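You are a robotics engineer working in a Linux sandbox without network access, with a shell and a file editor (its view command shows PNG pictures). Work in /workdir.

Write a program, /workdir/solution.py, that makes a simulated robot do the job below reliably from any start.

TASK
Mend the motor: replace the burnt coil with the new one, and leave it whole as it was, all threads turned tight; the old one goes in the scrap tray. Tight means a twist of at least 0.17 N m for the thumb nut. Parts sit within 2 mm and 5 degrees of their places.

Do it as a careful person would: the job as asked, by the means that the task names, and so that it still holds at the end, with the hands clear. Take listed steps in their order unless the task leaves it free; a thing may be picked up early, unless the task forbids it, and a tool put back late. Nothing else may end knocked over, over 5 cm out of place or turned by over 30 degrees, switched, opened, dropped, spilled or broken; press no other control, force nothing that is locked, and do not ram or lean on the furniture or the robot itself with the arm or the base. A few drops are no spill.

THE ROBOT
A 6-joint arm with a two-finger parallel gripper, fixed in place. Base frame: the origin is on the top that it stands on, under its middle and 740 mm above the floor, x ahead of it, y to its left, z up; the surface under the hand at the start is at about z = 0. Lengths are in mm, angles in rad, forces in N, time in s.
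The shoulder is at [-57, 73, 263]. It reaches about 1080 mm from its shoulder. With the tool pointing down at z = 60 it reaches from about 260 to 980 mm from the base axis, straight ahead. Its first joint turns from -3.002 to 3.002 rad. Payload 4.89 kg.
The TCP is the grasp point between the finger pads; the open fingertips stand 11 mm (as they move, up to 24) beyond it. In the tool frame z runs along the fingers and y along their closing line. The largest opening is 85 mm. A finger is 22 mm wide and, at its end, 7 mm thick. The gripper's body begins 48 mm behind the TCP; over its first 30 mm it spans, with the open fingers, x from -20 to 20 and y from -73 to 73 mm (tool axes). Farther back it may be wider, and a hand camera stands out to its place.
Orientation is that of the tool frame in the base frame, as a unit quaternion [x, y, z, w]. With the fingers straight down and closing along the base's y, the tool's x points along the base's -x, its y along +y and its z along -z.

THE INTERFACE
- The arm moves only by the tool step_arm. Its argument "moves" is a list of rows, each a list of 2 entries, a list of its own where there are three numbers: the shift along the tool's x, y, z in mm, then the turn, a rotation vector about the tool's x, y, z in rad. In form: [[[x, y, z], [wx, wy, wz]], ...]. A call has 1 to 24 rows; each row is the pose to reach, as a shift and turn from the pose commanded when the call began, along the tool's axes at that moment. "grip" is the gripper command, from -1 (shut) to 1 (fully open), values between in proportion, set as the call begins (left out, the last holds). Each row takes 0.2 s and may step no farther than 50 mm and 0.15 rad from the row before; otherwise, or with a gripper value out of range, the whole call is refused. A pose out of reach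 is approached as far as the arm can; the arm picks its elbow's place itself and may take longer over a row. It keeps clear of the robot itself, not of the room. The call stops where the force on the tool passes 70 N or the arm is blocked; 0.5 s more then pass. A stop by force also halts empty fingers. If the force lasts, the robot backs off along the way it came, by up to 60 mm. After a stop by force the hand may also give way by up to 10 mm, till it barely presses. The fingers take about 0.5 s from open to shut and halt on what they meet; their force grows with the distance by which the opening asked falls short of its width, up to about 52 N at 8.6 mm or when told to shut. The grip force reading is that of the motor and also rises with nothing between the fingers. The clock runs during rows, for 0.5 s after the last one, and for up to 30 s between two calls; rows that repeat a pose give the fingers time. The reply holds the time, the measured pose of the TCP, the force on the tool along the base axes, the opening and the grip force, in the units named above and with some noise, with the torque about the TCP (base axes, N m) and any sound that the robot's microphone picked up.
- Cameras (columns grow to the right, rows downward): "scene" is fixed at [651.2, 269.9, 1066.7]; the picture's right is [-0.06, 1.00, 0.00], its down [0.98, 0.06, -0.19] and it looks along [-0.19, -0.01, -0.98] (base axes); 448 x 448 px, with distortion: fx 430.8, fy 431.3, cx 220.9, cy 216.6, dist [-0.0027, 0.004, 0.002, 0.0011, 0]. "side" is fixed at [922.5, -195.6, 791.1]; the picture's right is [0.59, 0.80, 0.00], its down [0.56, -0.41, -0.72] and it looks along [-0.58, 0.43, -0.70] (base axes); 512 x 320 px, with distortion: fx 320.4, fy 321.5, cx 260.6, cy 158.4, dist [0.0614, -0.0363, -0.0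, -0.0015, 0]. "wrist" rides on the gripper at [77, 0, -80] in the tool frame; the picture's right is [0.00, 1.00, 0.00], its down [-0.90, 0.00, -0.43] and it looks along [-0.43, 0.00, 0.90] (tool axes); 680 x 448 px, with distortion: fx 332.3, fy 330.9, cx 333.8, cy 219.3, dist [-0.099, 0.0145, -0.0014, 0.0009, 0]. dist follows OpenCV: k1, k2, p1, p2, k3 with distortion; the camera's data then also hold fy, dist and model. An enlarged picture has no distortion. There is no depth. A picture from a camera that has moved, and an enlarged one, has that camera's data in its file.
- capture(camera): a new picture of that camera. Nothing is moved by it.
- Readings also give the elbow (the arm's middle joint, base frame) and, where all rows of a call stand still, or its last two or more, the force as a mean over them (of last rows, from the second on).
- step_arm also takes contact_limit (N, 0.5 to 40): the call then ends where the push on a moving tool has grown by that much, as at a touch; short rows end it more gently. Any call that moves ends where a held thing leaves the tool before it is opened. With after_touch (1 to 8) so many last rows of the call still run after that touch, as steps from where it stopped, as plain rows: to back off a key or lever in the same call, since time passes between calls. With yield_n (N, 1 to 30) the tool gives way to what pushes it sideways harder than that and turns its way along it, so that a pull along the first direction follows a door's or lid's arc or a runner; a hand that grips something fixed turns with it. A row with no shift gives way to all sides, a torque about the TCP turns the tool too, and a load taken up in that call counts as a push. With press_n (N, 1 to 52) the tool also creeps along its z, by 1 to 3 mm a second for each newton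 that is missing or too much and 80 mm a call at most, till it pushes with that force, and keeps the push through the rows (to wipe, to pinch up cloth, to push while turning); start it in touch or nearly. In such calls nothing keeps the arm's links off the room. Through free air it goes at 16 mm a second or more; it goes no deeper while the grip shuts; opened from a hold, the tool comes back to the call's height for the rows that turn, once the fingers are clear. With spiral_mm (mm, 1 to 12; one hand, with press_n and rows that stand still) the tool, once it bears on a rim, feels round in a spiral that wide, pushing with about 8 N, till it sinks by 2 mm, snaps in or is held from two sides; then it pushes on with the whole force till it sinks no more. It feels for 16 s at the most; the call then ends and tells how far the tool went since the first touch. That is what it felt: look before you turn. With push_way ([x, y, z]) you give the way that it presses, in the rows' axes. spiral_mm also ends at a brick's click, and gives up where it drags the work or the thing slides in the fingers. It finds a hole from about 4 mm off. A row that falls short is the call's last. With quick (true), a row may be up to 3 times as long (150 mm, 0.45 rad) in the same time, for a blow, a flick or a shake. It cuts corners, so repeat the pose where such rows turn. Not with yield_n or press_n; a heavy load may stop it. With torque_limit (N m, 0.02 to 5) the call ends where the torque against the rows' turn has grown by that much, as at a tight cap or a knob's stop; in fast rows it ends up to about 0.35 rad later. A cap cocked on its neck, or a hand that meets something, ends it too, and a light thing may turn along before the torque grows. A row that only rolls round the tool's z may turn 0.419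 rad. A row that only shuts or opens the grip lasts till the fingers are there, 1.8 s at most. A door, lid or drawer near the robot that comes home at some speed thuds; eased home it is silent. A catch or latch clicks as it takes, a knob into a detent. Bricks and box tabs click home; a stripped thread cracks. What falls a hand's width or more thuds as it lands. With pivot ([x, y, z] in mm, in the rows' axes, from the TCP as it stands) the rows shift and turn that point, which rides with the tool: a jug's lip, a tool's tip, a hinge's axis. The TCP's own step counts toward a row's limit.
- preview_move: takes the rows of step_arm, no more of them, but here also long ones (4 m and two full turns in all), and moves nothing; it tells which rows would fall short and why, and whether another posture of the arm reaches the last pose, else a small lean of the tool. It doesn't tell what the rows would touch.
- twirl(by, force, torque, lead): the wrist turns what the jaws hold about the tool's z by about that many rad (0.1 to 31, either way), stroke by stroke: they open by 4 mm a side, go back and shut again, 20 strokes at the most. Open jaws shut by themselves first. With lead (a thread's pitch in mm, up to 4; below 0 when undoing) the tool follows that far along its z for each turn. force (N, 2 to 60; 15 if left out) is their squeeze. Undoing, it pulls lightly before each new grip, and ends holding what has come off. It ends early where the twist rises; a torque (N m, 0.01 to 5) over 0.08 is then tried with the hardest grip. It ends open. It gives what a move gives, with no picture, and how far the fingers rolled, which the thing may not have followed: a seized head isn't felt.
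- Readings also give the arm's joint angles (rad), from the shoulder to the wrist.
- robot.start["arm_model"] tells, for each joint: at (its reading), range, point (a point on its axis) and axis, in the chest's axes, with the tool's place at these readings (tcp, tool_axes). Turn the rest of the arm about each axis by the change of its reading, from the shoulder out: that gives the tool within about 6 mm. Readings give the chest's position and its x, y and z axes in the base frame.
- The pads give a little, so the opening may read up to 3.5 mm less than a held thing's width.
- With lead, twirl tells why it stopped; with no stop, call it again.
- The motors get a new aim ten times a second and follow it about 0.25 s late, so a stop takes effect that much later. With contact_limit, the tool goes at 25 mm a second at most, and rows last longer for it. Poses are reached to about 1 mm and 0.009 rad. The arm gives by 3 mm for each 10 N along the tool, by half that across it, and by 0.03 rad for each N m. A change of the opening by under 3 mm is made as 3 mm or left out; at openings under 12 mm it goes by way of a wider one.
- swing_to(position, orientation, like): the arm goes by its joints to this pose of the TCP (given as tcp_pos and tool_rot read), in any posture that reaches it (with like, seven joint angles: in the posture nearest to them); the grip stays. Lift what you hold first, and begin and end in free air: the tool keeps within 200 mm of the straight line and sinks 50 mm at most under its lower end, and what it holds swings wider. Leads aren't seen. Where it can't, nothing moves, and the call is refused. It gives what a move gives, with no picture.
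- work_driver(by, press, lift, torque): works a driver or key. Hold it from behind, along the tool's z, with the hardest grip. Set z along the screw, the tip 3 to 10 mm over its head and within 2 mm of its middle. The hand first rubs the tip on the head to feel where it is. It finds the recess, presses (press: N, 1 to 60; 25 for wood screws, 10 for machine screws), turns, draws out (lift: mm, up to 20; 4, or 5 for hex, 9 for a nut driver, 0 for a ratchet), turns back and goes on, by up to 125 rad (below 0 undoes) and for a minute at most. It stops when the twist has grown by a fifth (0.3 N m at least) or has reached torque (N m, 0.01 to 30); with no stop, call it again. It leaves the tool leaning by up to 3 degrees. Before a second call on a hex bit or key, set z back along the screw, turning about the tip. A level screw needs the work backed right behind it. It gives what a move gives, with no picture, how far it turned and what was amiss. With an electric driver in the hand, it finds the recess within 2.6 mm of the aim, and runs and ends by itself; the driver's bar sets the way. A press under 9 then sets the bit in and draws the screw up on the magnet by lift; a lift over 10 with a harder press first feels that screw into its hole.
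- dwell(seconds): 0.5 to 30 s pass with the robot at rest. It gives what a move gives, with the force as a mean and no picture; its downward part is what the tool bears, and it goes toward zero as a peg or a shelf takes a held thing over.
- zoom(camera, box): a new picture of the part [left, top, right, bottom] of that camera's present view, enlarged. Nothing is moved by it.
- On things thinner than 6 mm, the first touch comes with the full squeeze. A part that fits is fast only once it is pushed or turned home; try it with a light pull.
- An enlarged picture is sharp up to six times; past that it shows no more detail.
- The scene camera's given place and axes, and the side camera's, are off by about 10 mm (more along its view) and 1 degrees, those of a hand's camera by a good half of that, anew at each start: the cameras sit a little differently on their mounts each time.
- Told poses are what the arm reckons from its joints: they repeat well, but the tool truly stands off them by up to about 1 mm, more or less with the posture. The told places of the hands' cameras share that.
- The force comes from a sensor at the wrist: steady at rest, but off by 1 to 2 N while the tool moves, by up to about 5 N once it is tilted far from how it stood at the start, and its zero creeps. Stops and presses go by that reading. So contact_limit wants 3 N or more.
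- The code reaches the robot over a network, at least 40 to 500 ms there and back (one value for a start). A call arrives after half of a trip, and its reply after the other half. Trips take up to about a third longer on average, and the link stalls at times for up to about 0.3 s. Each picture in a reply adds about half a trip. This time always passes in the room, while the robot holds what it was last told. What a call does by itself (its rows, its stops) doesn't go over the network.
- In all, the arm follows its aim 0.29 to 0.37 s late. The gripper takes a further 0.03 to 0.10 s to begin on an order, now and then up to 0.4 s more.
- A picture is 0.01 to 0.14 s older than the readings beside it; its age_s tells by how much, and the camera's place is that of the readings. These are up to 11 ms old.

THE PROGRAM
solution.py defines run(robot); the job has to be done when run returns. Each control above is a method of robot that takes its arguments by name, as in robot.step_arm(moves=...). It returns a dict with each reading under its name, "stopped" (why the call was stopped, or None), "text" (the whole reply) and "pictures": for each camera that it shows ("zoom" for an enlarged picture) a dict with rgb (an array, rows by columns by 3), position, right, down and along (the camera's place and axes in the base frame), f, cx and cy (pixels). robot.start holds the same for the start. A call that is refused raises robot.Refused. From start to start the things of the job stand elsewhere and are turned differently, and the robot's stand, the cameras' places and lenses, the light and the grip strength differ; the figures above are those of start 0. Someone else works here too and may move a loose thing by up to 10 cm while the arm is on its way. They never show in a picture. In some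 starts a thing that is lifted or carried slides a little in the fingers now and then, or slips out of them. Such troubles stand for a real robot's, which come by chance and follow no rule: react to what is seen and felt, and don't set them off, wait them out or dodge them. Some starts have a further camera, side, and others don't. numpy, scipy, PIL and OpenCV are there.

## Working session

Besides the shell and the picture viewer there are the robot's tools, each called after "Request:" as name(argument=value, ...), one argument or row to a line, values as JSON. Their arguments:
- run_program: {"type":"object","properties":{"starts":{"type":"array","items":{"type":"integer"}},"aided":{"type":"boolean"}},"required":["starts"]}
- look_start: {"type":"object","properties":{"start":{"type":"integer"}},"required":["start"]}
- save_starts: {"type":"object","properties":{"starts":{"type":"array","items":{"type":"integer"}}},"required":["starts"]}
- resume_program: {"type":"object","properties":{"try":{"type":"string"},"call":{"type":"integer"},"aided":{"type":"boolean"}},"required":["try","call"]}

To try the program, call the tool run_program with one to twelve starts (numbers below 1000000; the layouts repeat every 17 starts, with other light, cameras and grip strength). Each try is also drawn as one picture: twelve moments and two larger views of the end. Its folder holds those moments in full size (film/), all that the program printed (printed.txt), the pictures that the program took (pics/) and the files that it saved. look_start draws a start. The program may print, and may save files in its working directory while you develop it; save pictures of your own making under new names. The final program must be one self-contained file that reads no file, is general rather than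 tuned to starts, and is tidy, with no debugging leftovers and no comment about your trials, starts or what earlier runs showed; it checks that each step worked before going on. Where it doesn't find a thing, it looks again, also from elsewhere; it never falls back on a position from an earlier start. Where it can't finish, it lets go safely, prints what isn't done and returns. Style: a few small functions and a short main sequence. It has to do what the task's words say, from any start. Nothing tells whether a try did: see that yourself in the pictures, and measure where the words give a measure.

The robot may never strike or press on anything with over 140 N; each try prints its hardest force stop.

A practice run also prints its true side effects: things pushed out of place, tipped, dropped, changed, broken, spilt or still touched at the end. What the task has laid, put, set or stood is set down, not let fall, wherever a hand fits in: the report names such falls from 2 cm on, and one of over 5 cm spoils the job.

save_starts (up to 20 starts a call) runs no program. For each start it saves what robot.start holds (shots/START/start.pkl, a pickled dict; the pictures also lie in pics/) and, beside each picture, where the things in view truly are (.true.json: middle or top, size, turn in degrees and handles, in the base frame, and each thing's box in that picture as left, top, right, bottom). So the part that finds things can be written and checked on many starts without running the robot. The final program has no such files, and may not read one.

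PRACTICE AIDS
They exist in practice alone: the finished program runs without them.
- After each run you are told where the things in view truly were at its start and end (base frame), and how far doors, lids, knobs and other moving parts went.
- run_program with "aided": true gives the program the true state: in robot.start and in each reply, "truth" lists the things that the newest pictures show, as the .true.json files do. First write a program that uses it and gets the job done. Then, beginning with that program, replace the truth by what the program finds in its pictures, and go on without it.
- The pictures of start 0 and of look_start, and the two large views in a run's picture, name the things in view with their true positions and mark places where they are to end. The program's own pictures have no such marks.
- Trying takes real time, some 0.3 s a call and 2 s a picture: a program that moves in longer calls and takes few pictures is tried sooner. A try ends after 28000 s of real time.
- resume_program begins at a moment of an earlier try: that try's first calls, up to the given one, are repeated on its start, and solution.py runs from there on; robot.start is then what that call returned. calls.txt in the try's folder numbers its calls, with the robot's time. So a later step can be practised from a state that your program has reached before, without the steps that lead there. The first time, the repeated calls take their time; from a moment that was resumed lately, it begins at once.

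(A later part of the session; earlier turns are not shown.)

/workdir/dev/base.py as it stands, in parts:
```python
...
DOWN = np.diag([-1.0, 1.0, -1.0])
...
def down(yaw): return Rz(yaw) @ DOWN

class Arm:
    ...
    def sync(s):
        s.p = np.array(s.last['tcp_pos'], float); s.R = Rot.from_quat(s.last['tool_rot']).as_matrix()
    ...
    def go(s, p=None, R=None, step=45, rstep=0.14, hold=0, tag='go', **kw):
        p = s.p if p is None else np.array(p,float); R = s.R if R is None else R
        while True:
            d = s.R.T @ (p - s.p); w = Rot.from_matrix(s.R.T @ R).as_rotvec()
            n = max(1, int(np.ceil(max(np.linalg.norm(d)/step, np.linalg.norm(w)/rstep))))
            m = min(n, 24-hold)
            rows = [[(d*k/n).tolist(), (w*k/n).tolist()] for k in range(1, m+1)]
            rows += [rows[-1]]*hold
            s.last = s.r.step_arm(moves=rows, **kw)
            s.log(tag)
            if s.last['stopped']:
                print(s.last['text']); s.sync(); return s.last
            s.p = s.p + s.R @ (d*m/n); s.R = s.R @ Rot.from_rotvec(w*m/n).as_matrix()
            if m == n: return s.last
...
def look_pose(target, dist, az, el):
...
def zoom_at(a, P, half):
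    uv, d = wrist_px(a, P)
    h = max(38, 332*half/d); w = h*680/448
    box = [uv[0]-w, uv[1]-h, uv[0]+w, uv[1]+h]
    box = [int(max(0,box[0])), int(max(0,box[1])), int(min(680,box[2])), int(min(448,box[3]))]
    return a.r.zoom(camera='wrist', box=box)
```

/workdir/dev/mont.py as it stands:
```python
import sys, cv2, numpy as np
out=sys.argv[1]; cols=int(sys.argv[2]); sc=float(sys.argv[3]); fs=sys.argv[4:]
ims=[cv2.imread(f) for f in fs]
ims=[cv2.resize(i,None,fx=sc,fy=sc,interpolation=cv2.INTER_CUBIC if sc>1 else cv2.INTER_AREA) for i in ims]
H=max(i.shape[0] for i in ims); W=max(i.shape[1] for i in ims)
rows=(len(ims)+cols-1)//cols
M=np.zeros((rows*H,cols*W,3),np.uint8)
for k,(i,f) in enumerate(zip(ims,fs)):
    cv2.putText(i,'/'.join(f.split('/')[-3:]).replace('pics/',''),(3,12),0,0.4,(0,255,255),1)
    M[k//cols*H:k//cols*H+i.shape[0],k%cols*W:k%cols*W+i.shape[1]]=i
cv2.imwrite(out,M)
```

View /workdir/v/a.png

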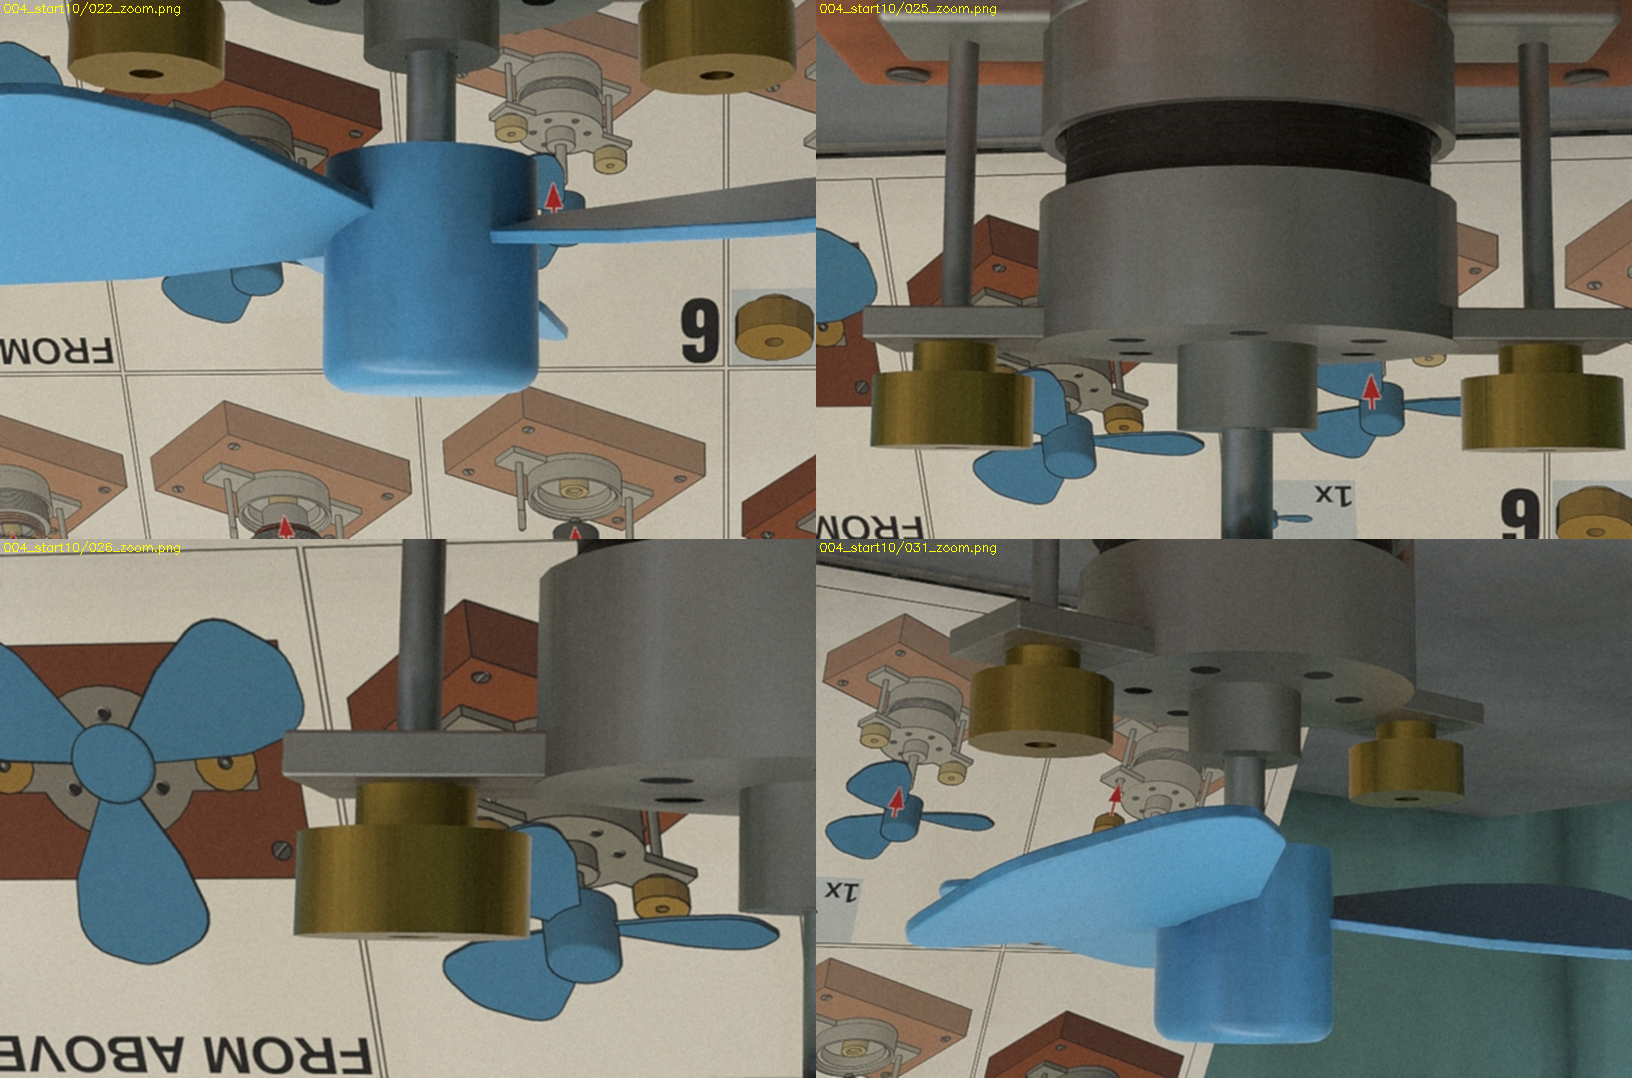

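```bash
cd /workdir && cat >> dev/base.py <<'EOF'

def G(w): return float(np.clip(w/42.5-1,-1,1))
def ext(w):
    s = 0.636-(85-w)/2/57.15
    return 11+57.15*(np.sqrt(1-s*s)-0.772)
def truth(rep, names=None):
    for t in rep.get('truth',[]):
        if 'leaflet' in t['name'] or 'scrap' in t['name'] or 'rest' in t['name'] or 'pivot' in t['name'] or 'stand' in t['name']: continue
        print('   T', t['name'], t.get('centre'), t.get('size'), 'yaw',t.get('yaw'), 'tilt',t.get('tilt'), t.get('foot_top_z'))
def short(rep):
    return ' | '.join(l for l in rep['text'].split('\n') if not l.startswith(('chest','elbow','joint','tool_rot')))
EOF
sed -i "s/print(s.last\['text'\]); s.sync()/s.sync()/" dev/base.py
cat > dev/ex4.py <<'EOF'
def run(robot):
    a = Arm(robot)
    M = np.array([500,150,0.])
    a.go(M+[0,0,300], down(0), grip=G(60))
    a.go(M+[0,0,200], down(0))
    a.go(M+[0,0,158], step=10)
    a.go(grip=-1, hold=2, tag='grip')
    truth(robot.capture(camera='wrist'))
    for z in range(160,200,4):
        a.go(M+[0,0,z], step=2, tag='pull')
    a.go(M+[0,0,230])
    truth(robot.capture(camera='wrist'))
    a.go([430,-40,230])
    a.go([430,-40,52])
    a.go([430,-40,36], step=2, contact_limit=4, tag='set')
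    a.go(grip=G(60), hold=2)
    a.go([430,-40,230])
    truth(robot.capture(camera='wrist'))
    a.go(M+[0,0,230])
    truth(robot.capture(camera='wrist'))
    zoom_at(a, M+[0,0,100], 60)
    a.go(M+[46,0,200], down(0), grip=G(40))
    a.go(M+[46,0,115], step=15)
    r = robot.twirl(by=-6.28, lead=-0.8, force=30); print(short(r)); a.last=r; a.sync()
    truth(robot.capture(camera='wrist'))
    r = robot.twirl(by=-31, lead=-0.8, force=30); print(short(r)); a.last=r; a.sync()
    truth(robot.capture(camera='wrist'))
EOF
cat dev/base.py dev/ex4.py > solution.py
```

```text
(no output)
```

Request:
run_program(
  starts=[10],
  aided=true,
)

```text
start 10: the program ran to its end; ended at 144 s after 32 calls; force stops 0; side effects: none; picture: runs/005_start10/film.png
truly, at the start (base frame, mm): new coil middle [682.0, 119.0, 20.0], turned -68.0 degrees; motor cover middle [500.0, 150.0, 81.0], turned 0.0 degrees; thumb nut middle [454.0, 150.0, 93.0], turned 0.0 degrees; thumb nut middle [546.0, 150.0, 93.0], turned 0.0 degrees; fan propeller middle [499.0, 164.0, 134.0], turned 0.0 degrees; burnt coil middle [500.0, 150.0, 58.0], turned 0.0 degrees; motor scrap top [883.0, 229.0, 4.0], turned -18.0 degrees; fan motor leaflet middle [499.0, 453.0, 133.0], turned 8.0 degrees
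truly, at the end (base frame, mm): motor rotor middle [500.0, 150.0, 86.0], turned 0.0 degrees; new coil middle [682.0, 119.0, 20.0], turned -68.0 degrees; motor cover middle [500.0, 150.0, 81.0], turned 0.0 degrees; thumb nut middle [454.0, 150.0, 93.0], turned 0.0 degrees; thumb nut middle [546.0, 150.0, 96.0], turned 127.0 degrees; fan propeller middle [429.0, -27.0, 18.0], turned 0.0 degrees; burnt coil middle [500.0, 150.0, 58.0], turned 0.0 degrees; motor scrap top [883.0, 229.0, 4.0], turned -18.0 degrees; rotor stand middle [690.0, 260.0, 8.0], turned 0.0 degrees; fan motor leaflet middle [499.0, 453.0, 133.0], turned 8.0 degrees; scrap tray middle [883.0, 229.0, 13.0], turned -18.0 degrees; pivot block middle [360.0, -170.0, 15.0], turned -14.0 degrees; washer rest middle [860.0, -90.0, 7.0], turned -9.0 degrees
 -0.1, -0.4] T [0.02, -0.01, 0.0] w 59.5 g 0.1 stop None []
   T motor rotor [500.0, 150.0, 86.0] [32.0, 32.0, 98.0] yaw 0.0 tilt 0 [37.0, 135.0]
   T new coil [682.0, 119.0, 20.0] [58.0, 58.0, 40.0] yaw -68.0 tilt 0 [0.0, 40.0]
   T motor cover [500.0, 150.0, 81.0] [116.0, 66.0, 35.0] yaw 0.0 tilt 0 [63.0, 98.0]
   T thumb nut [454.0, 150.0, 93.0] [25.0, 25.0, 16.0] yaw 0.0 tilt 0 [85.0, 101.0]
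   T thumb nut [546.0, 150.0, 93.0] [25.0, 25.0, 16.0] yaw 0.0 tilt 0 [85.0, 101.0]
   T fan propeller [429.0, -27.0, 18.0] [161.0, 149.0, 36.0] yaw 0.0 tilt 0 [0.0, 36.0]
   T burnt coil [500.0, 150.0, 58.0] [58.0, 58.0, 40.0] yaw 0.0 tilt 0 [38.0, 78.0]
go t 33.4 p [545.9, 150.2, 200.1] yaw 0.0 F [-0.3, -0.4, -0.3] T [0.07, -0.02, 0.0] w 39.6 g 0.0 stop None []
go t 35.3 p [546.1, 150.0, 115.0] yaw 0.0 F [-0.4, 0.4, 0.0] T [-0.02, -0.05, -0.02] w 39.6 g 0.1 stop None []
t: 79.8 | tcp_pos: [546.3, 150.1, 115.3] | ft_force: [0.0, -0.4, -0.2] | mean force: [-0.11, -0.25, -0.29] | ft_torque: [0.08, 0.02, -0.03] | width: 37.2 | gripper_force: 0.0 | fingers rolled: -6.283 | strokes: 5
   T motor rotor [500.0, 150.0, 86.0] [32.0, 32.0, 98.0] yaw 0.0 tilt 0 [37.0, 135.0]
   T new coil [682.0, 119.0, 20.0] [58.0, 58.0, 40.0] yaw -68.0 tilt 0 [0.0, 40.0]
   T motor cover [500.0, 150.0, 81.0] [116.0, 66.0, 35.0] yaw 0.0 tilt 0 [63.0, 98.0]
   T thumb nut [454.0, 150.0, 93.0] [25.0, 25.0, 16.0] yaw 0.0 tilt 0 [85.0, 101.0]
   T thumb nut [546.0, 150.0, 94.0] [25.0, 25.0, 16.0] yaw -23.0 tilt 0 [86.0, 102.0]
   T fan propeller [429.0, -27.0, 18.0] [161.0, 149.0, 36.0] yaw 0.0 tilt 0 [0.0, 36.0]
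   T burnt coil [500.0, 150.0, 58.0] [58.0, 58.0, 40.0] yaw 0.0 tilt 0 [38.0, 78.0]
t: 143.5 | tcp_pos: [546.0, 149.8, 117.9] | ft_force: [-0.2, -0.2, -0.5] | mean force: [-0.02, -0.04, -0.25] | ft_torque: [0.03, -0.01, -0.01] | width: 35.3 | gripper_force: 0.1 | fingers rolled: -15.184 | strokes: 6
   T motor rotor [500.0, 150.0, 86.0] [32.0, 32.0, 98.0] yaw 0.0 tilt 0 [37.0, 135.0]
   T new coil [682.0, 119.0, 20.0] [58.0, 58.0, 40.0] yaw -68.0 tilt 0 [0.0, 40.0]
   T motor cover [500.0, 150.0, 81.0] [116.0, 66.0, 35.0] yaw 0.0 tilt 0 [63.0, 98.0]
   T thumb nut [454.0, 150.0, 93.0] [25.0, 25.0, 16.0] yaw 0.0 tilt 0 [85.0, 101.0]
   T thumb nut [546.0, 150.0, 96.0] [25.0, 25.0, 16.0] yaw 127.0 tilt 0 [88.0, 104.0]
   T fan propeller [429.0, -27.0, 18.0] [161.0, 149.0, 36.0] yaw 0.0 tilt 0 [0.0, 36.0]
   T burnt coil [500.0, 150.0, 58.0] [58.0, 58.0, 40.0] yaw 0.0 tilt 0 [38.0, 78.0]
```

```bash
cd /workdir; R=runs/005_start10; P=$R/pics; grep -v '^   T' $R/printed.txt | cut -c1-170; python3 dev/mont.py v/a.png 2 1 $(ls $P/*.png | tail -n +4); tail -8 $R/calls.txt
```

```text
go t 1.7 p [499.7, 149.7, 299.8] yaw 0.0 F [0.2, 0.1, 0.6] T [-0.01, 0.04, -0.03] w 60.5 g 0.0 stop None []
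go t 3.0 p [499.9, 150.1, 199.7] yaw 0.0 F [0.2, 0.1, 0.2] T [0.03, 0.06, -0.02] w 60.5 g 0.1 stop None []
go t 4.8 p [499.9, 149.9, 158.1] yaw 0.0 F [0.1, 0.1, 0.1] T [0.0, 0.04, -0.02] w 60.5 g 0.1 stop None []
grip t 6.3 p [499.9, 149.9, 158.6] yaw 0.0 F [-0.2, -0.1, -0.1] T [0.02, -0.01, -0.01] w 33.6 g 58.6 stop None []
pull t 7.9 p [500.0, 150.1, 158.8] yaw 0.0 F [-0.1, -0.2, -2.3] T [0.03, -0.04, 0.0] w 33.6 g 58.6 stop None []
pull t 9.2 p [499.8, 150.1, 164.0] yaw 0.0 F [0.1, -0.3, -0.5] T [0.06, 0.01, -0.03] w 33.6 g 59.0 stop None []
pull t 10.6 p [499.8, 150.0, 168.7] yaw 0.0 F [0.1, 0.1, -1.0] T [-0.02, 0.03, -0.04] w 33.6 g 58.2 stop None []
pull t 11.9 p [499.9, 150.1, 172.5] yaw 0.0 F [0.0, 0.0, -1.1] T [0.01, 0.0, -0.04] w 33.6 g 58.2 stop None []
pull t 13.2 p [499.6, 150.1, 176.6] yaw 0.0 F [-0.1, 0.3, -1.0] T [-0.01, 0.01, -0.03] w 33.6 g 58.8 stop None []
pull t 14.5 p [500.1, 149.5, 180.3] yaw 0.0 F [-0.1, -0.3, -0.8] T [0.04, -0.01, -0.02] w 33.6 g 58.1 stop None []
pull t 15.9 p [500.1, 149.4, 184.3] yaw 0.0 F [0.0, -0.1, -0.9] T [0.01, 0.01, -0.02] w 33.6 g 59.0 stop None []
pull t 17.2 p [500.1, 149.6, 188.1] yaw 0.0 F [0.0, -0.1, -0.9] T [0.03, 0.01, -0.01] w 33.6 g 58.3 stop None []
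pull t 18.5 p [499.8, 149.5, 192.5] yaw 0.0 F [0.1, -0.3, -1.1] T [0.02, 0.04, -0.03] w 33.6 g 58.5 stop None []
pull t 19.9 p [499.9, 149.6, 196.0] yaw 0.0 F [0.3, -0.4, -1.1] T [0.04, 0.06, -0.02] w 33.6 g 58.2 stop None []
go t 20.8 p [499.6, 149.5, 230.3] yaw 0.0 F [0.0, 0.0, -0.5] T [0.02, 0.01, -0.02] w 33.6 g 58.2 stop None []
go t 22.8 p [429.7, -39.8, 230.3] yaw 0.0 F [0.3, -0.1, -0.5] T [0.03, 0.07, -0.02] w 33.6 g 58.4 stop None []
go t 24.4 p [430.1, -40.3, 52.7] yaw 0.0 F [0.0, -0.4, -0.3] T [0.05, 0.01, 0.0] w 33.6 g 58.0 stop None []
set t 26.4 p [430.2, -40.4, 42.7] yaw 0.0 F [-0.2, -0.1, 0.9] T [0.0, 0.02, -0.01] w 33.6 g 58.2 stop stopped in row 7: the force on the tool changed by as much as was as
go t 28.0 p [430.2, -40.4, 42.7] yaw 0.0 F [-0.3, -0.1, 0.0] T [0.01, -0.04, 0.0] w 59.5 g 0.0 stop None []
go t 29.7 p [429.7, -40.0, 230.7] yaw 0.0 F [-0.4, 0.0, -0.5] T [0.0, -0.05, -0.02] w 59.5 g 0.2 stop None []
go t 31.7 p [499.8, 150.6, 230.4] yaw -0.0 F [-0.1, -0.1, -0.4] T [0.02, -0.01, 0.0] w 59.5 g 0.1 stop None []
go t 33.4 p [545.9, 150.2, 200.1] yaw 0.0 F [-0.3, -0.4, -0.3] T [0.07, -0.02, 0.0] w 39.6 g 0.0 stop None []
go t 35.3 p [546.1, 150.0, 115.0] yaw 0.0 F [-0.4, 0.4, 0.0] T [-0.02, -0.05, -0.02] w 39.6 g 0.1 stop None []
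t: 79.8 | tcp_pos: [546.3, 150.1, 115.3] | ft_force: [0.0, -0.4, -0.2] | mean force: [-0.11, -0.25, -0.29] | ft_torque: [0.08, 0.02, -0.03] | width: 37.2 | gripper_force:
t: 143.5 | tcp_pos: [546.0, 149.8, 117.9] | ft_force: [-0.2, -0.2, -0.5] | mean force: [-0.02, -0.04, -0.25] | ft_torque: [0.03, -0.01, -0.01] | width: 35.3 | gripper_for
25 31.9 s capture
26 32.1 s zoom
27 33.4 s step_arm
28 35.3 s step_arm
29 79.8 s twirl
30 79.9 s capture
31 143.5 s twirl
32 143.7 s capture
```

View /workdir/v/a.png

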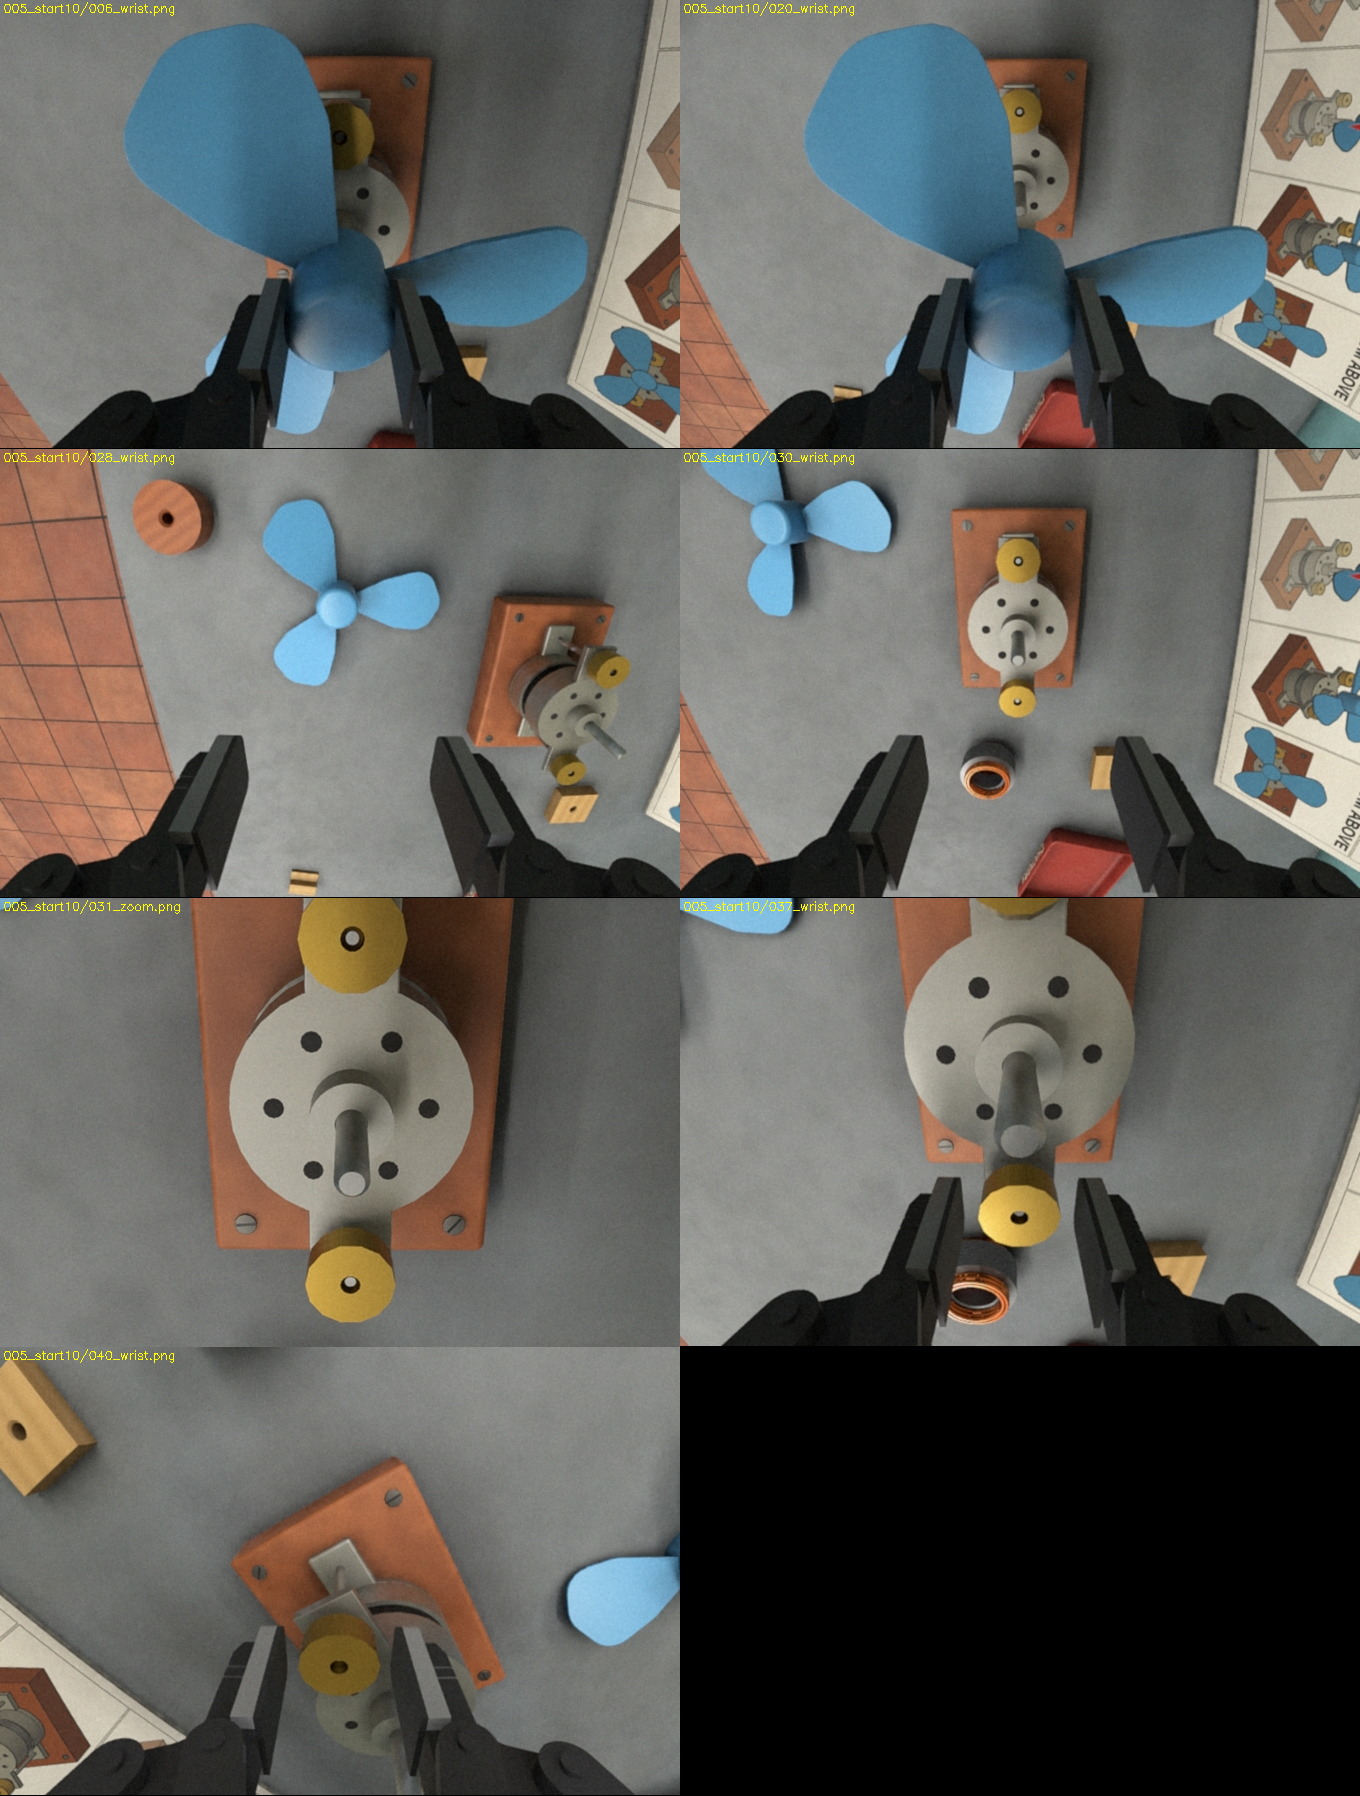

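```bash
cd /workdir && cat > dev/ex5.py <<'EOF'
def run(robot):
    a = Arm(robot)
    M = np.array([500,150,0.])
    for k in range(8):
        r = robot.twirl(by=-31, lead=-1.0, force=30); print(short(r)); a.last=r; a.sync()
        print({k:v for k,v in r.items() if k not in ('text','pictures','truth')})
        r2 = robot.capture(camera='wrist')
        truth({'truth':[t for t in r2['truth'] if 'nut' in t['name']]})
        if r['width']<27: break
EOF
cat dev/base.py dev/ex5.py > solution.py
```

```text
(no output)
```

Request:
resume_program(
  try="runs/005_start10",
  call=32,
  aided=true,
)

```text
start 10: the program ran to its end; ended at 235 s after 4 calls; force stops 0; side effects: motor nut1 is still touched; picture: runs/006_start10/film.png
truly, at the start (base frame, mm): new coil middle [682.0, 119.0, 20.0], turned -68.0 degrees; motor cover middle [500.0, 150.0, 81.0], turned 0.0 degrees; thumb nut middle [454.0, 150.0, 93.0], turned 0.0 degrees; thumb nut middle [546.0, 150.0, 93.0], turned 0.0 degrees; fan propeller middle [499.0, 164.0, 134.0], turned 0.0 degrees; burnt coil middle [500.0, 150.0, 58.0], turned 0.0 degrees; motor scrap top [883.0, 229.0, 4.0], turned -18.0 degrees; fan motor leaflet middle [499.0, 453.0, 133.0], turned 8.0 degrees
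truly, at the end (base frame, mm): new coil middle [682.0, 119.0, 20.0], turned -68.0 degrees; motor cover middle [500.0, 150.0, 81.0], turned 0.0 degrees; thumb nut middle [454.0, 150.0, 93.0], turned 0.0 degrees; thumb nut middle [546.0, 150.0, 103.0], turned 127.0 degrees; fan propeller middle [429.0, -27.0, 18.0], turned 0.0 degrees; burnt coil middle [500.0, 150.0, 58.0], turned 0.0 degrees; motor scrap top [883.0, 229.0, 4.0], turned -18.0 degrees; rotor stand middle [690.0, 260.0, 8.0], turned 0.0 degrees; fan motor leaflet middle [499.0, 453.0, 133.0], turned 8.0 degrees; scrap tray middle [883.0, 229.0, 13.0], turned -18.0 degrees; pivot block middle [360.0, -170.0, 15.0], turned -14.0 degrees; washer rest middle [860.0, -90.0, 7.0], turned -9.0 degrees
t: 217.8 | tcp_pos: [546.0, 150.3, 119.7] | ft_force: [0.4, -0.2, -0.3] | mean force: [0.48, -0.12, -0.36] | ft_torque: [0.05, 0.06, -0.03] | width: 35.3 | gripper_force: 0.1 | fingers rolled: -15.708 | strokes: 6
{'stopped': None, 't': 217.8, 'tcp_pos': [546.0, 150.3, 119.7], 'tool_rot': [0.965, -0.264, -0.006, -0.001], 'ft_force': [0.4, -0.2, -0.3], 'mean force': [0.48, -0.12, -0.36], 'ft_torque': [0.05, 0.06, -0.03], 'width': 35.3, 'gripper_force': 0.1, 'joint angles': [0.031, 0.34, 0.0, 2.107, 2.435, 1.567, -2.576], 'elbow': [202.2, 11.1, 664.1], 'chest position': [-0.0, 0.0, 263.2], 'chest axes': [[1.0, 0.0, 0.0], [0.0, 1.0, 0.0], [0.0, 0.0, 1.0]], 'fingers rolled': -15.708, 'strokes': 6}
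   T thumb nut [454.0, 150.0, 93.0] [25.0, 25.0, 16.0] yaw 0.0 tilt 0 [85.0, 101.0]
   T thumb nut [546.0, 150.0, 98.0] [25.0, 25.0, 16.0] yaw -53.0 tilt 0 [90.0, 106.0]
t: 235.1 | tcp_pos: [546.1, 149.6, 124.9] | ft_force: [-0.1, 0.1, -0.2] | ft_torque: [-0.01, -0.01, -0.03] | width: 23.3 | gripper_force: 59.0 | fingers rolled: -3.142 | strokes: 2 | stopped: it has come off its thread and is still held
{'stopped': 'it has come off its thread and is still held', 't': 235.1, 'tcp_pos': [546.1, 149.6, 124.9], 'tool_rot': [0.964, -0.265, -0.005, 0.001], 'ft_force': [-0.1, 0.1, -0.2], 'ft_torque': [-0.01, -0.01, -0.03], 'width': 23.3, 'gripper_force': 59.0, 'joint angles': [0.031, 0.33, 0.0, 2.101, 2.423, 1.571, -2.574], 'elbow': [197.1, 11.1, 665.1], 'chest position': [-0.0, 0.0, 263.2], 'chest axes': [[1.0, 0.0, 0.0], [0.0, 1.0, 0.0], [0.0, 0.0, 1.0]], 'fingers rolled': -3.142, 'strokes': 2}
   T thumb nut [454.0, 150.0, 93.0] [25.0, 25.0, 16.0] yaw 0.0 tilt 0 [85.0, 101.0]
   T thumb nut [546.0, 150.0, 103.0] [25.0, 25.0, 16.0] yaw 127.0 tilt 1 [95.0, 111.0]
```

```bash
cd /workdir && cat >> dev/base.py <<'EOF'
def yaw_of(R):
    return float(np.arctan2(*(R@DOWN)[[1,0],0]))
def turn_to(a, p, yaw, **kw):
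    """go to yaw by the way through 0"""
    y0 = yaw_of(a.R)
    if abs(yaw-y0)>3: a.go((a.p+np.array(p))/2, down((yaw+y0)/2), **kw)
    return a.go(p, down(yaw), **kw)
EOF
cat > dev/ex6.py <<'EOF'
def run(robot):
    a = Arm(robot)
    M = np.array([500,150,0.])
    a.go(a.p+[0,0,20], step=4, tag='lift')
    a.go(a.p+[0,0,60])
    turn_to(a, [580,20,200], 0)
    truth(robot.capture(camera='wrist'))
    a.go([580,20,40])
    a.go([580,20,24], step=2, contact_limit=4, tag='set')
    a.go(grip=G(40), hold=2)
    a.go([580,20,200])
    truth(robot.capture(camera='wrist'))
    a.go(M+[-46,0,200], down(0), grip=G(40))
    a.go(M+[-46,0,115], step=15)
    for k in range(8):
        r = robot.twirl(by=-31, lead=-0.8, force=30); print(short(r)); a.last=r; a.sync()
        if r['stopped']: break
    a.go(a.p+[0,0,20], step=4, tag='lift')
    a.go(a.p+[0,0,60])
    turn_to(a, [580,-40,200], 0)
    truth(robot.capture(camera='wrist'))
    a.go([580,-40,40])
    a.go([580,-40,24], step=2, contact_limit=4, tag='set')
    a.go(grip=G(40), hold=2)
    a.go([580,-40,200])
    truth(robot.capture(camera='wrist'))
    a.go(M+[0,0,200], down(0), grip=G(40))
    zoom_at(a, M+[0,0,90], 62)
    a.go(M+[0,0,150], step=15)
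    a.go(M+[0,0,111], step=8)
    a.go(grip=-1, hold=2, tag='grip')
    truth(robot.capture(camera='wrist'))
    for z in range(114,170,6):
        a.go(M+[0,0,z], step=2, tag='pull')
    a.go(M+[0,0,230])
    truth(robot.capture(camera='wrist'))
    a.go([680,-40,230])
    a.go([680,-40,60])
    a.go([680,-40,40], step=2, contact_limit=4, tag='set')
    a.go(grip=G(40), hold=2)
    a.go([680,-40,200])
    truth(robot.capture(camera='wrist'))
    a.go(M+[0,0,200], down(0), grip=1)
    truth(zoom_at(a, M+[0,0,90], 62))
    a.go(M+[0,-200,250], down(np.pi/2))
    p,R = look_pose(M+[0,0,85], 270, np.pi/2, 0.15)
    a.go([p[0],p[1],250], R)
    a.go(p,R)
    zoom_at(a, M+[0,0,85], 55)
    zoom_at(a, M+[46,0,90], 20)
    a.go([p[0],p[1],250], R)
    a.go(M+[0,0,250], down(0))
EOF
cat dev/base.py dev/ex6.py > solution.py; cat runs/006_start10/calls.txt | tail -5
```

```text
32 143.7 s capture
33 217.8 s twirl
34 217.9 s capture
35 235.1 s twirl
36 235.3 s capture
```

Request:
resume_program(
  try="runs/006_start10",
  call=36,
  aided=true,
)

```text
start 10: the program ran to its end; ended at 510 s after 56 calls; force stops 0; side effects: none; picture: runs/007_start10/film.png
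truly, at the start (base frame, mm): new coil middle [682.0, 119.0, 20.0], turned -68.0 degrees; motor cover middle [500.0, 150.0, 81.0], turned 0.0 degrees; thumb nut middle [454.0, 150.0, 93.0], turned 0.0 degrees; thumb nut middle [546.0, 150.0, 93.0], turned 0.0 degrees; fan propeller middle [499.0, 164.0, 134.0], turned 0.0 degrees; burnt coil middle [500.0, 150.0, 58.0], turned 0.0 degrees; motor scrap top [883.0, 229.0, 4.0], turned -18.0 degrees; fan motor leaflet middle [499.0, 453.0, 133.0], turned 8.0 degrees
truly, at the end (base frame, mm): motor rotor middle [500.0, 150.0, 86.0], turned 0.0 degrees; new coil middle [682.0, 119.0, 20.0], turned -68.0 degrees; motor cover middle [680.0, -41.0, 18.0], turned 0.0 degrees; thumb nut middle [580.0, -40.0, 8.0], turned 4.0 degrees; thumb nut middle [582.0, 20.0, 8.0], turned -22.0 degrees; fan propeller middle [429.0, -27.0, 18.0], turned 0.0 degrees; burnt coil middle [500.0, 150.0, 58.0], turned 0.0 degrees; motor scrap top [883.0, 229.0, 4.0], turned -18.0 degrees; rotor stand middle [690.0, 260.0, 8.0], turned 0.0 degrees; fan motor leaflet middle [499.0, 453.0, 133.0], turned 8.0 degrees; pivot block middle [360.0, -170.0, 15.0], turned -14.0 degrees
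, 0.1, -1.4] T [-0.01, 0.12, -0.01] w 22.1 g 58.7 stop None []
go t 487.8 p [680.8, -40.5, 59.7] yaw -0.2 F [0.0, -0.1, -0.7] T [0.02, 0.02, -0.01] w 22.1 g 58.7 stop None []
set t 490.1 p [680.9, -40.3, 47.8] yaw -0.2 F [0.5, -0.1, 0.3] T [0.0, 0.08, -0.01] w 22.1 g 58.9 stop stopped in row 8: the force on the tool changed by as much as was asked; the commanded pose now lies on the row's line, as far along as the tool got []
go t 491.7 p [680.9, -40.3, 47.8] yaw -0.2 F [0.3, 0.1, 0.1] T [-0.01, 0.05, -0.02] w 39.6 g 0.0 stop None []
go t 493.2 p [679.6, -40.2, 199.9] yaw -0.2 F [-0.1, -0.3, -0.7] T [0.04, 0.01, -0.04] w 39.6 g 0.1 stop None []
   T motor rotor [500.0, 150.0, 86.0] [32.0, 32.0, 98.0] yaw 0.0 tilt 0 [37.0, 135.0]
   T new coil [682.0, 119.0, 20.0] [58.0, 58.0, 40.0] yaw -68.0 tilt 0 [0.0, 40.0]
   T motor cover [680.0, -41.0, 18.0] [116.0, 66.0, 35.0] yaw 0.0 tilt 0 [0.0, 35.0]
   T thumb nut [580.0, -40.0, 8.0] [25.0, 25.0, 16.0] yaw 4.0 tilt 0 [0.0, 16.0]
   T thumb nut [582.0, 20.0, 8.0] [25.0, 25.0, 16.0] yaw -22.0 tilt 0 [0.0, 16.0]
   T fan propeller [429.0, -27.0, 18.0] [161.0, 149.0, 36.0] yaw 0.0 tilt 0 [0.0, 36.0]
   T burnt coil [500.0, 150.0, 58.0] [58.0, 58.0, 40.0] yaw 0.0 tilt 0 [38.0, 78.0]
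go t 496.3 p [499.7, 149.9, 200.2] yaw -0.2 F [0.2, -0.2, -0.3] T [0.04, 0.03, -0.02] w 84.7 g 0.0 stop None []
   T motor rotor [500.0, 150.0, 86.0] [32.0, 32.0, 98.0] yaw 0.0 tilt 0 [37.0, 135.0]
   T new coil [682.0, 119.0, 20.0] [58.0, 58.0, 40.0] yaw -68.0 tilt 0 [0.0, 40.0]
   T motor cover [680.0, -41.0, 18.0] [116.0, 66.0, 35.0] yaw 0.0 tilt 0 [0.0, 35.0]
   T thumb nut [580.0, -40.0, 8.0] [25.0, 25.0, 16.0] yaw 4.0 tilt 0 [0.0, 16.0]
   T thumb nut [582.0, 20.0, 8.0] [25.0, 25.0, 16.0] yaw -22.0 tilt 0 [0.0, 16.0]
   T fan propeller [429.0, -27.0, 18.0] [161.0, 149.0, 36.0] yaw 0.0 tilt 0 [0.0, 36.0]
   T burnt coil [500.0, 150.0, 58.0] [58.0, 58.0, 40.0] yaw 0.0 tilt 0 [38.0, 78.0]
go t 500.7 p [499.4, -50.1, 250.1] yaw 90.1 F [0.6, -0.2, -0.3] T [0.03, 0.1, -0.02] w 84.7 g 0.1 stop None []
go t 502.9 p [499.5, -7.5, 250.2] yaw 90.2 F [-0.5, 1.0, 1.6] T [-0.24, -0.03, -0.1] w 84.7 g 0.0 stop None []
go t 504.2 p [500.0, -7.8, 144.0] yaw 90.3 F [-0.3, 1.1, 1.6] T [-0.24, -0.04, -0.09] w 84.7 g 0.1 stop None []
go t 506.3 p [499.3, -7.7, 250.4] yaw 90.3 F [-0.6, 1.4, 1.2] T [-0.23, -0.03, -0.12] w 84.7 g 0.1 stop None []
go t 509.6 p [499.7, 150.0, 250.0] yaw 0.1 F [0.4, 0.2, -0.5] T [-0.03, 0.05, -0.03] w 84.7 g 0.0 stop None []
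```

```bash
cd /workdir; R=runs/007_start10; P=$R/pics; grep -v '^   T' $R/printed.txt | cut -c1-230 | head -45; ls $P/*.png; python3 dev/mont.py v/a.png 3 0.9 $(ls $P/*.png | tail -n 11); tail -3 $R/calls.txt
```

```text
lift t 237.1 p [546.1, 149.8, 145.0] yaw 149.3 F [0.2, 0.0, -1.1] T [0.0, 0.03, -0.02] w 23.3 g 58.7 stop None []
go t 238.3 p [546.0, 149.8, 205.3] yaw 149.3 F [-0.1, -0.1, -0.8] T [0.02, 0.0, -0.03] w 23.3 g 59.1 stop None []
go t 242.8 p [580.6, 20.1, 199.4] yaw 0.3 F [0.2, 0.1, -0.4] T [0.0, 0.06, 0.0] w 23.3 g 58.9 stop None []
go t 244.6 p [581.4, 20.0, 39.8] yaw 0.3 F [0.3, -0.1, -0.2] T [0.02, 0.06, 0.0] w 23.3 g 58.3 stop None []
set t 246.9 p [581.4, 20.0, 30.4] yaw 0.3 F [0.1, -0.3, 0.2] T [0.03, -0.02, -0.01] w 23.3 g 58.9 stop stopped in row 8: the force on the tool changed by as much as was asked; the commanded pose now lies on the row's line, as far 
go t 248.4 p [581.4, 20.0, 30.4] yaw 0.3 F [-0.2, 0.0, 0.1] T [0.01, -0.03, -0.01] w 40.1 g 0.1 stop None []
go t 249.9 p [579.9, 20.4, 200.0] yaw 0.3 F [0.2, 0.1, -0.9] T [0.01, 0.05, -0.03] w 40.1 g 0.1 stop None []
go t 251.9 p [454.4, 150.3, 200.6] yaw -0.2 F [0.1, 0.0, -0.4] T [0.0, 0.02, -0.03] w 40.1 g 0.1 stop None []
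go t 253.8 p [454.2, 150.1, 115.5] yaw -0.2 F [0.2, -0.1, -0.2] T [0.02, 0.03, -0.03] w 40.1 g 0.0 stop None []
t: 326.8 | tcp_pos: [454.2, 150.0, 117.4] | ft_force: [0.3, 0.3, -0.4] | mean force: [0.29, 0.07, -0.43] | ft_torque: [-0.06, 0.06, -0.03] | width: 37.7 | gripper_force: 0.0 | fingers rolled: -15.202 | strokes: 7
t: 402.8 | tcp_pos: [453.5, 150.3, 119.4] | ft_force: [0.3, -0.2, -0.4] | mean force: [0.39, -0.28, -0.43] | ft_torque: [0.03, 0.05, -0.02] | width: 37.7 | gripper_force: 0.1 | fingers rolled: -15.708 | strokes: 6
t: 446.9 | tcp_pos: [453.7, 150.2, 125.0] | ft_force: [0.6, -0.2, -1.1] | ft_torque: [0.03, 0.07, -0.02] | width: 24.7 | gripper_force: 58.8 | fingers rolled: -9.425 | strokes: 4 | stopped: it has come off its thread and is still 
lift t 448.8 p [453.5, 150.3, 145.1] yaw 149.5 F [0.4, 0.1, -1.1] T [-0.02, 0.05, -0.04] w 24.7 g 59.1 stop None []
go t 450.0 p [453.4, 150.3, 205.0] yaw 149.5 F [0.7, -0.3, -1.0] T [0.03, 0.08, -0.05] w 24.7 g 58.7 stop None []
go t 454.5 p [580.6, -40.3, 200.0] yaw 0.1 F [0.2, -0.2, -0.8] T [0.04, 0.04, -0.02] w 24.7 g 58.7 stop None []
go t 456.3 p [580.5, -40.0, 40.1] yaw 0.3 F [-0.2, 0.3, -0.4] T [-0.05, 0.01, -0.01] w 24.7 g 58.9 stop None []
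set t 458.5 p [580.1, -39.7, 30.6] yaw 0.3 F [0.4, -0.2, 0.6] T [0.06, 0.1, -0.02] w 24.7 g 59.2 stop stopped in row 7: the force on the tool changed by as much as was asked; the commanded pose now lies on the row's line, as far a
go t 460.0 p [580.1, -39.7, 30.5] yaw 0.3 F [0.9, -0.2, -0.1] T [0.04, 0.12, -0.02] w 40.3 g 0.2 stop None []
go t 461.6 p [579.9, -39.7, 200.4] yaw 0.3 F [0.6, -0.3, -0.7] T [0.05, 0.08, -0.04] w 40.3 g 0.1 stop None []
go t 463.8 p [500.9, 151.0, 199.6] yaw -0.2 F [0.5, -0.2, -0.7] T [0.05, 0.08, -0.04] w 40.3 g 0.2 stop None []
go t 465.6 p [501.6, 150.6, 149.3] yaw -0.2 F [0.1, 0.0, -0.3] T [0.0, 0.02, -0.01] w 40.3 g 0.0 stop None []
go t 467.5 p [501.4, 150.8, 110.7] yaw -0.2 F [0.3, -0.3, -0.4] T [0.06, 0.05, -0.01] w 40.3 g 0.1 stop None []
grip t 469.2 p [501.3, 150.8, 110.8] yaw -0.2 F [0.1, 0.0, 0.1] T [-0.04, 0.06, -0.03] w 22.1 g 58.3 stop None []
pull t 470.6 p [501.4, 150.4, 112.6] yaw -0.2 F [0.5, -0.3, -1.0] T [0.01, 0.08, -0.04] w 22.1 g 59.2 stop None []
pull t 471.9 p [501.4, 150.8, 120.0] yaw -0.2 F [0.3, -0.4, -1.4] T [0.05, 0.07, -0.03] w 22.1 g 58.9 stop None []
pull t 473.3 p [501.1, 150.7, 125.6] yaw -0.2 F [0.5, -0.3, -1.2] T [0.03, 0.06, -0.02] w 22.1 g 58.8 stop None []
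pull t 474.6 p [501.2, 150.5, 131.6] yaw -0.2 F [0.7, -0.1, -1.1] T [-0.02, 0.1, -0.05] w 22.1 g 58.6 stop None []
pull t 476.0 p [500.9, 150.6, 137.1] yaw -0.2 F [0.2, -0.2, -1.2] T [0.02, 0.03, -0.04] w 22.1 g 58.9 stop None []
pull t 477.4 p [501.1, 150.3, 143.5] yaw -0.2 F [0.8, -0.8, -1.4] T [0.12, 0.08, -0.02] w 22.1 g 59.0 stop None []
pull t 478.7 p [501.1, 150.7, 149.0] yaw -0.2 F [0.7, -0.2, -1.4] T [0.04, 0.1, -0.02] w 22.1 g 59.0 stop None []
pull t 480.0 p [501.1, 150.3, 155.8] yaw -0.2 F [0.5, -0.4, -1.4] T [0.04, 0.06, -0.04] w 22.1 g 59.1 stop None []
pull t 481.4 p [500.8, 150.6, 161.5] yaw -0.2 F [0.3, -0.3, -1.2] T [0.05, 0.02, -0.03] w 22.1 g 59.0 stop None []
pull t 482.7 p [500.8, 150.8, 167.2] yaw -0.2 F [0.4, -0.2, -0.8] T [0.03, 0.04, -0.03] w 22.1 g 59.0 stop None []
go t 483.9 p [500.9, 150.6, 229.6] yaw -0.2 F [0.5, 0.2, -1.3] T [-0.02, 0.08, -0.04] w 22.1 g 58.8 stop None []
go t 486.2 p [680.8, -40.2, 229.8] yaw -0.2 F [0.7, 0.1, -1.4] T [-0.01, 0.12, -0.01] w 22.1 g 58.7 stop None []
go t 487.8 p [680.8, -40.5, 59.7] yaw -0.2 F [0.0, -0.1, -0.7] T [0.02, 0.02, -0.01] w 22.1 g 58.7 stop None []
set t 490.1 p [680.9, -40.3, 47.8] yaw -0.2 F [0.5, -0.1, 0.3] T [0.0, 0.08, -0.01] w 22.1 g 58.9 stop stopped in row 8: the force on the tool changed by as much as was asked; the commanded pose now lies on the row's line, as far 
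go t 491.7 p [680.9, -40.3, 47.8] yaw -0.2 F [0.3, 0.1, 0.1] T [-0.01, 0.05, -0.02] w 39.6 g 0.0 stop None []
go t 493.2 p [679.6, -40.2, 199.9] yaw -0.2 F [-0.1, -0.3, -0.7] T [0.04, 0.01, -0.04] w 39.6 g 0.1 stop None []
go t 496.3 p [499.7, 149.9, 200.2] yaw -0.2 F [0.2, -0.2, -0.3] T [0.04, 0.03, -0.02] w 84.7 g 0.0 stop None []
go t 500.7 p [499.4, -50.1, 250.1] yaw 90.1 F [0.6, -0.2, -0.3] T [0.03, 0.1, -0.02] w 84.7 g 0.1 stop None []
go t 502.9 p [499.5, -7.5, 250.2] yaw 90.2 F [-0.5, 1.0, 1.6] T [-0.24, -0.03, -0.1] w 84.7 g 0.0 stop None []
go t 504.2 p [500.0, -7.8, 144.0] yaw 90.3 F [-0.3, 1.1, 1.6] T [-0.24, -0.04, -0.09] w 84.7 g 0.1 stop None []
go t 506.3 p [499.3, -7.7, 250.4] yaw 90.3 F [-0.6, 1.4, 1.2] T [-0.23, -0.03, -0.12] w 84.7 g 0.1 stop None []
go t 509.6 p [499.7, 150.0, 250.0] yaw 0.1 F [0.4, 0.2, -0.5] T [-0.03, 0.05, -0.03] w 84.7 g 0.0 stop None []
runs/007_start10/pics/048_wrist.png
runs/007_start10/pics/052_wrist.png
runs/007_start10/pics/058_wrist.png
runs/007_start10/pics/070_wrist.png
runs/007_start10/pics/075_wrist.png
runs/007_start10/pics/077_zoom.png
runs/007_start10/pics/081_wrist.png
runs/007_start10/pics/094_wrist.png
runs/007_start10/pics/100_wrist.png
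runs/007_start10/pics/103_zoom.png
runs/007_start10/pics/107_zoom.png
runs/007_start10/pics/108_zoom.png
90 504.7 s zoom
91 506.3 s step_arm
92 509.6 s step_arm
```

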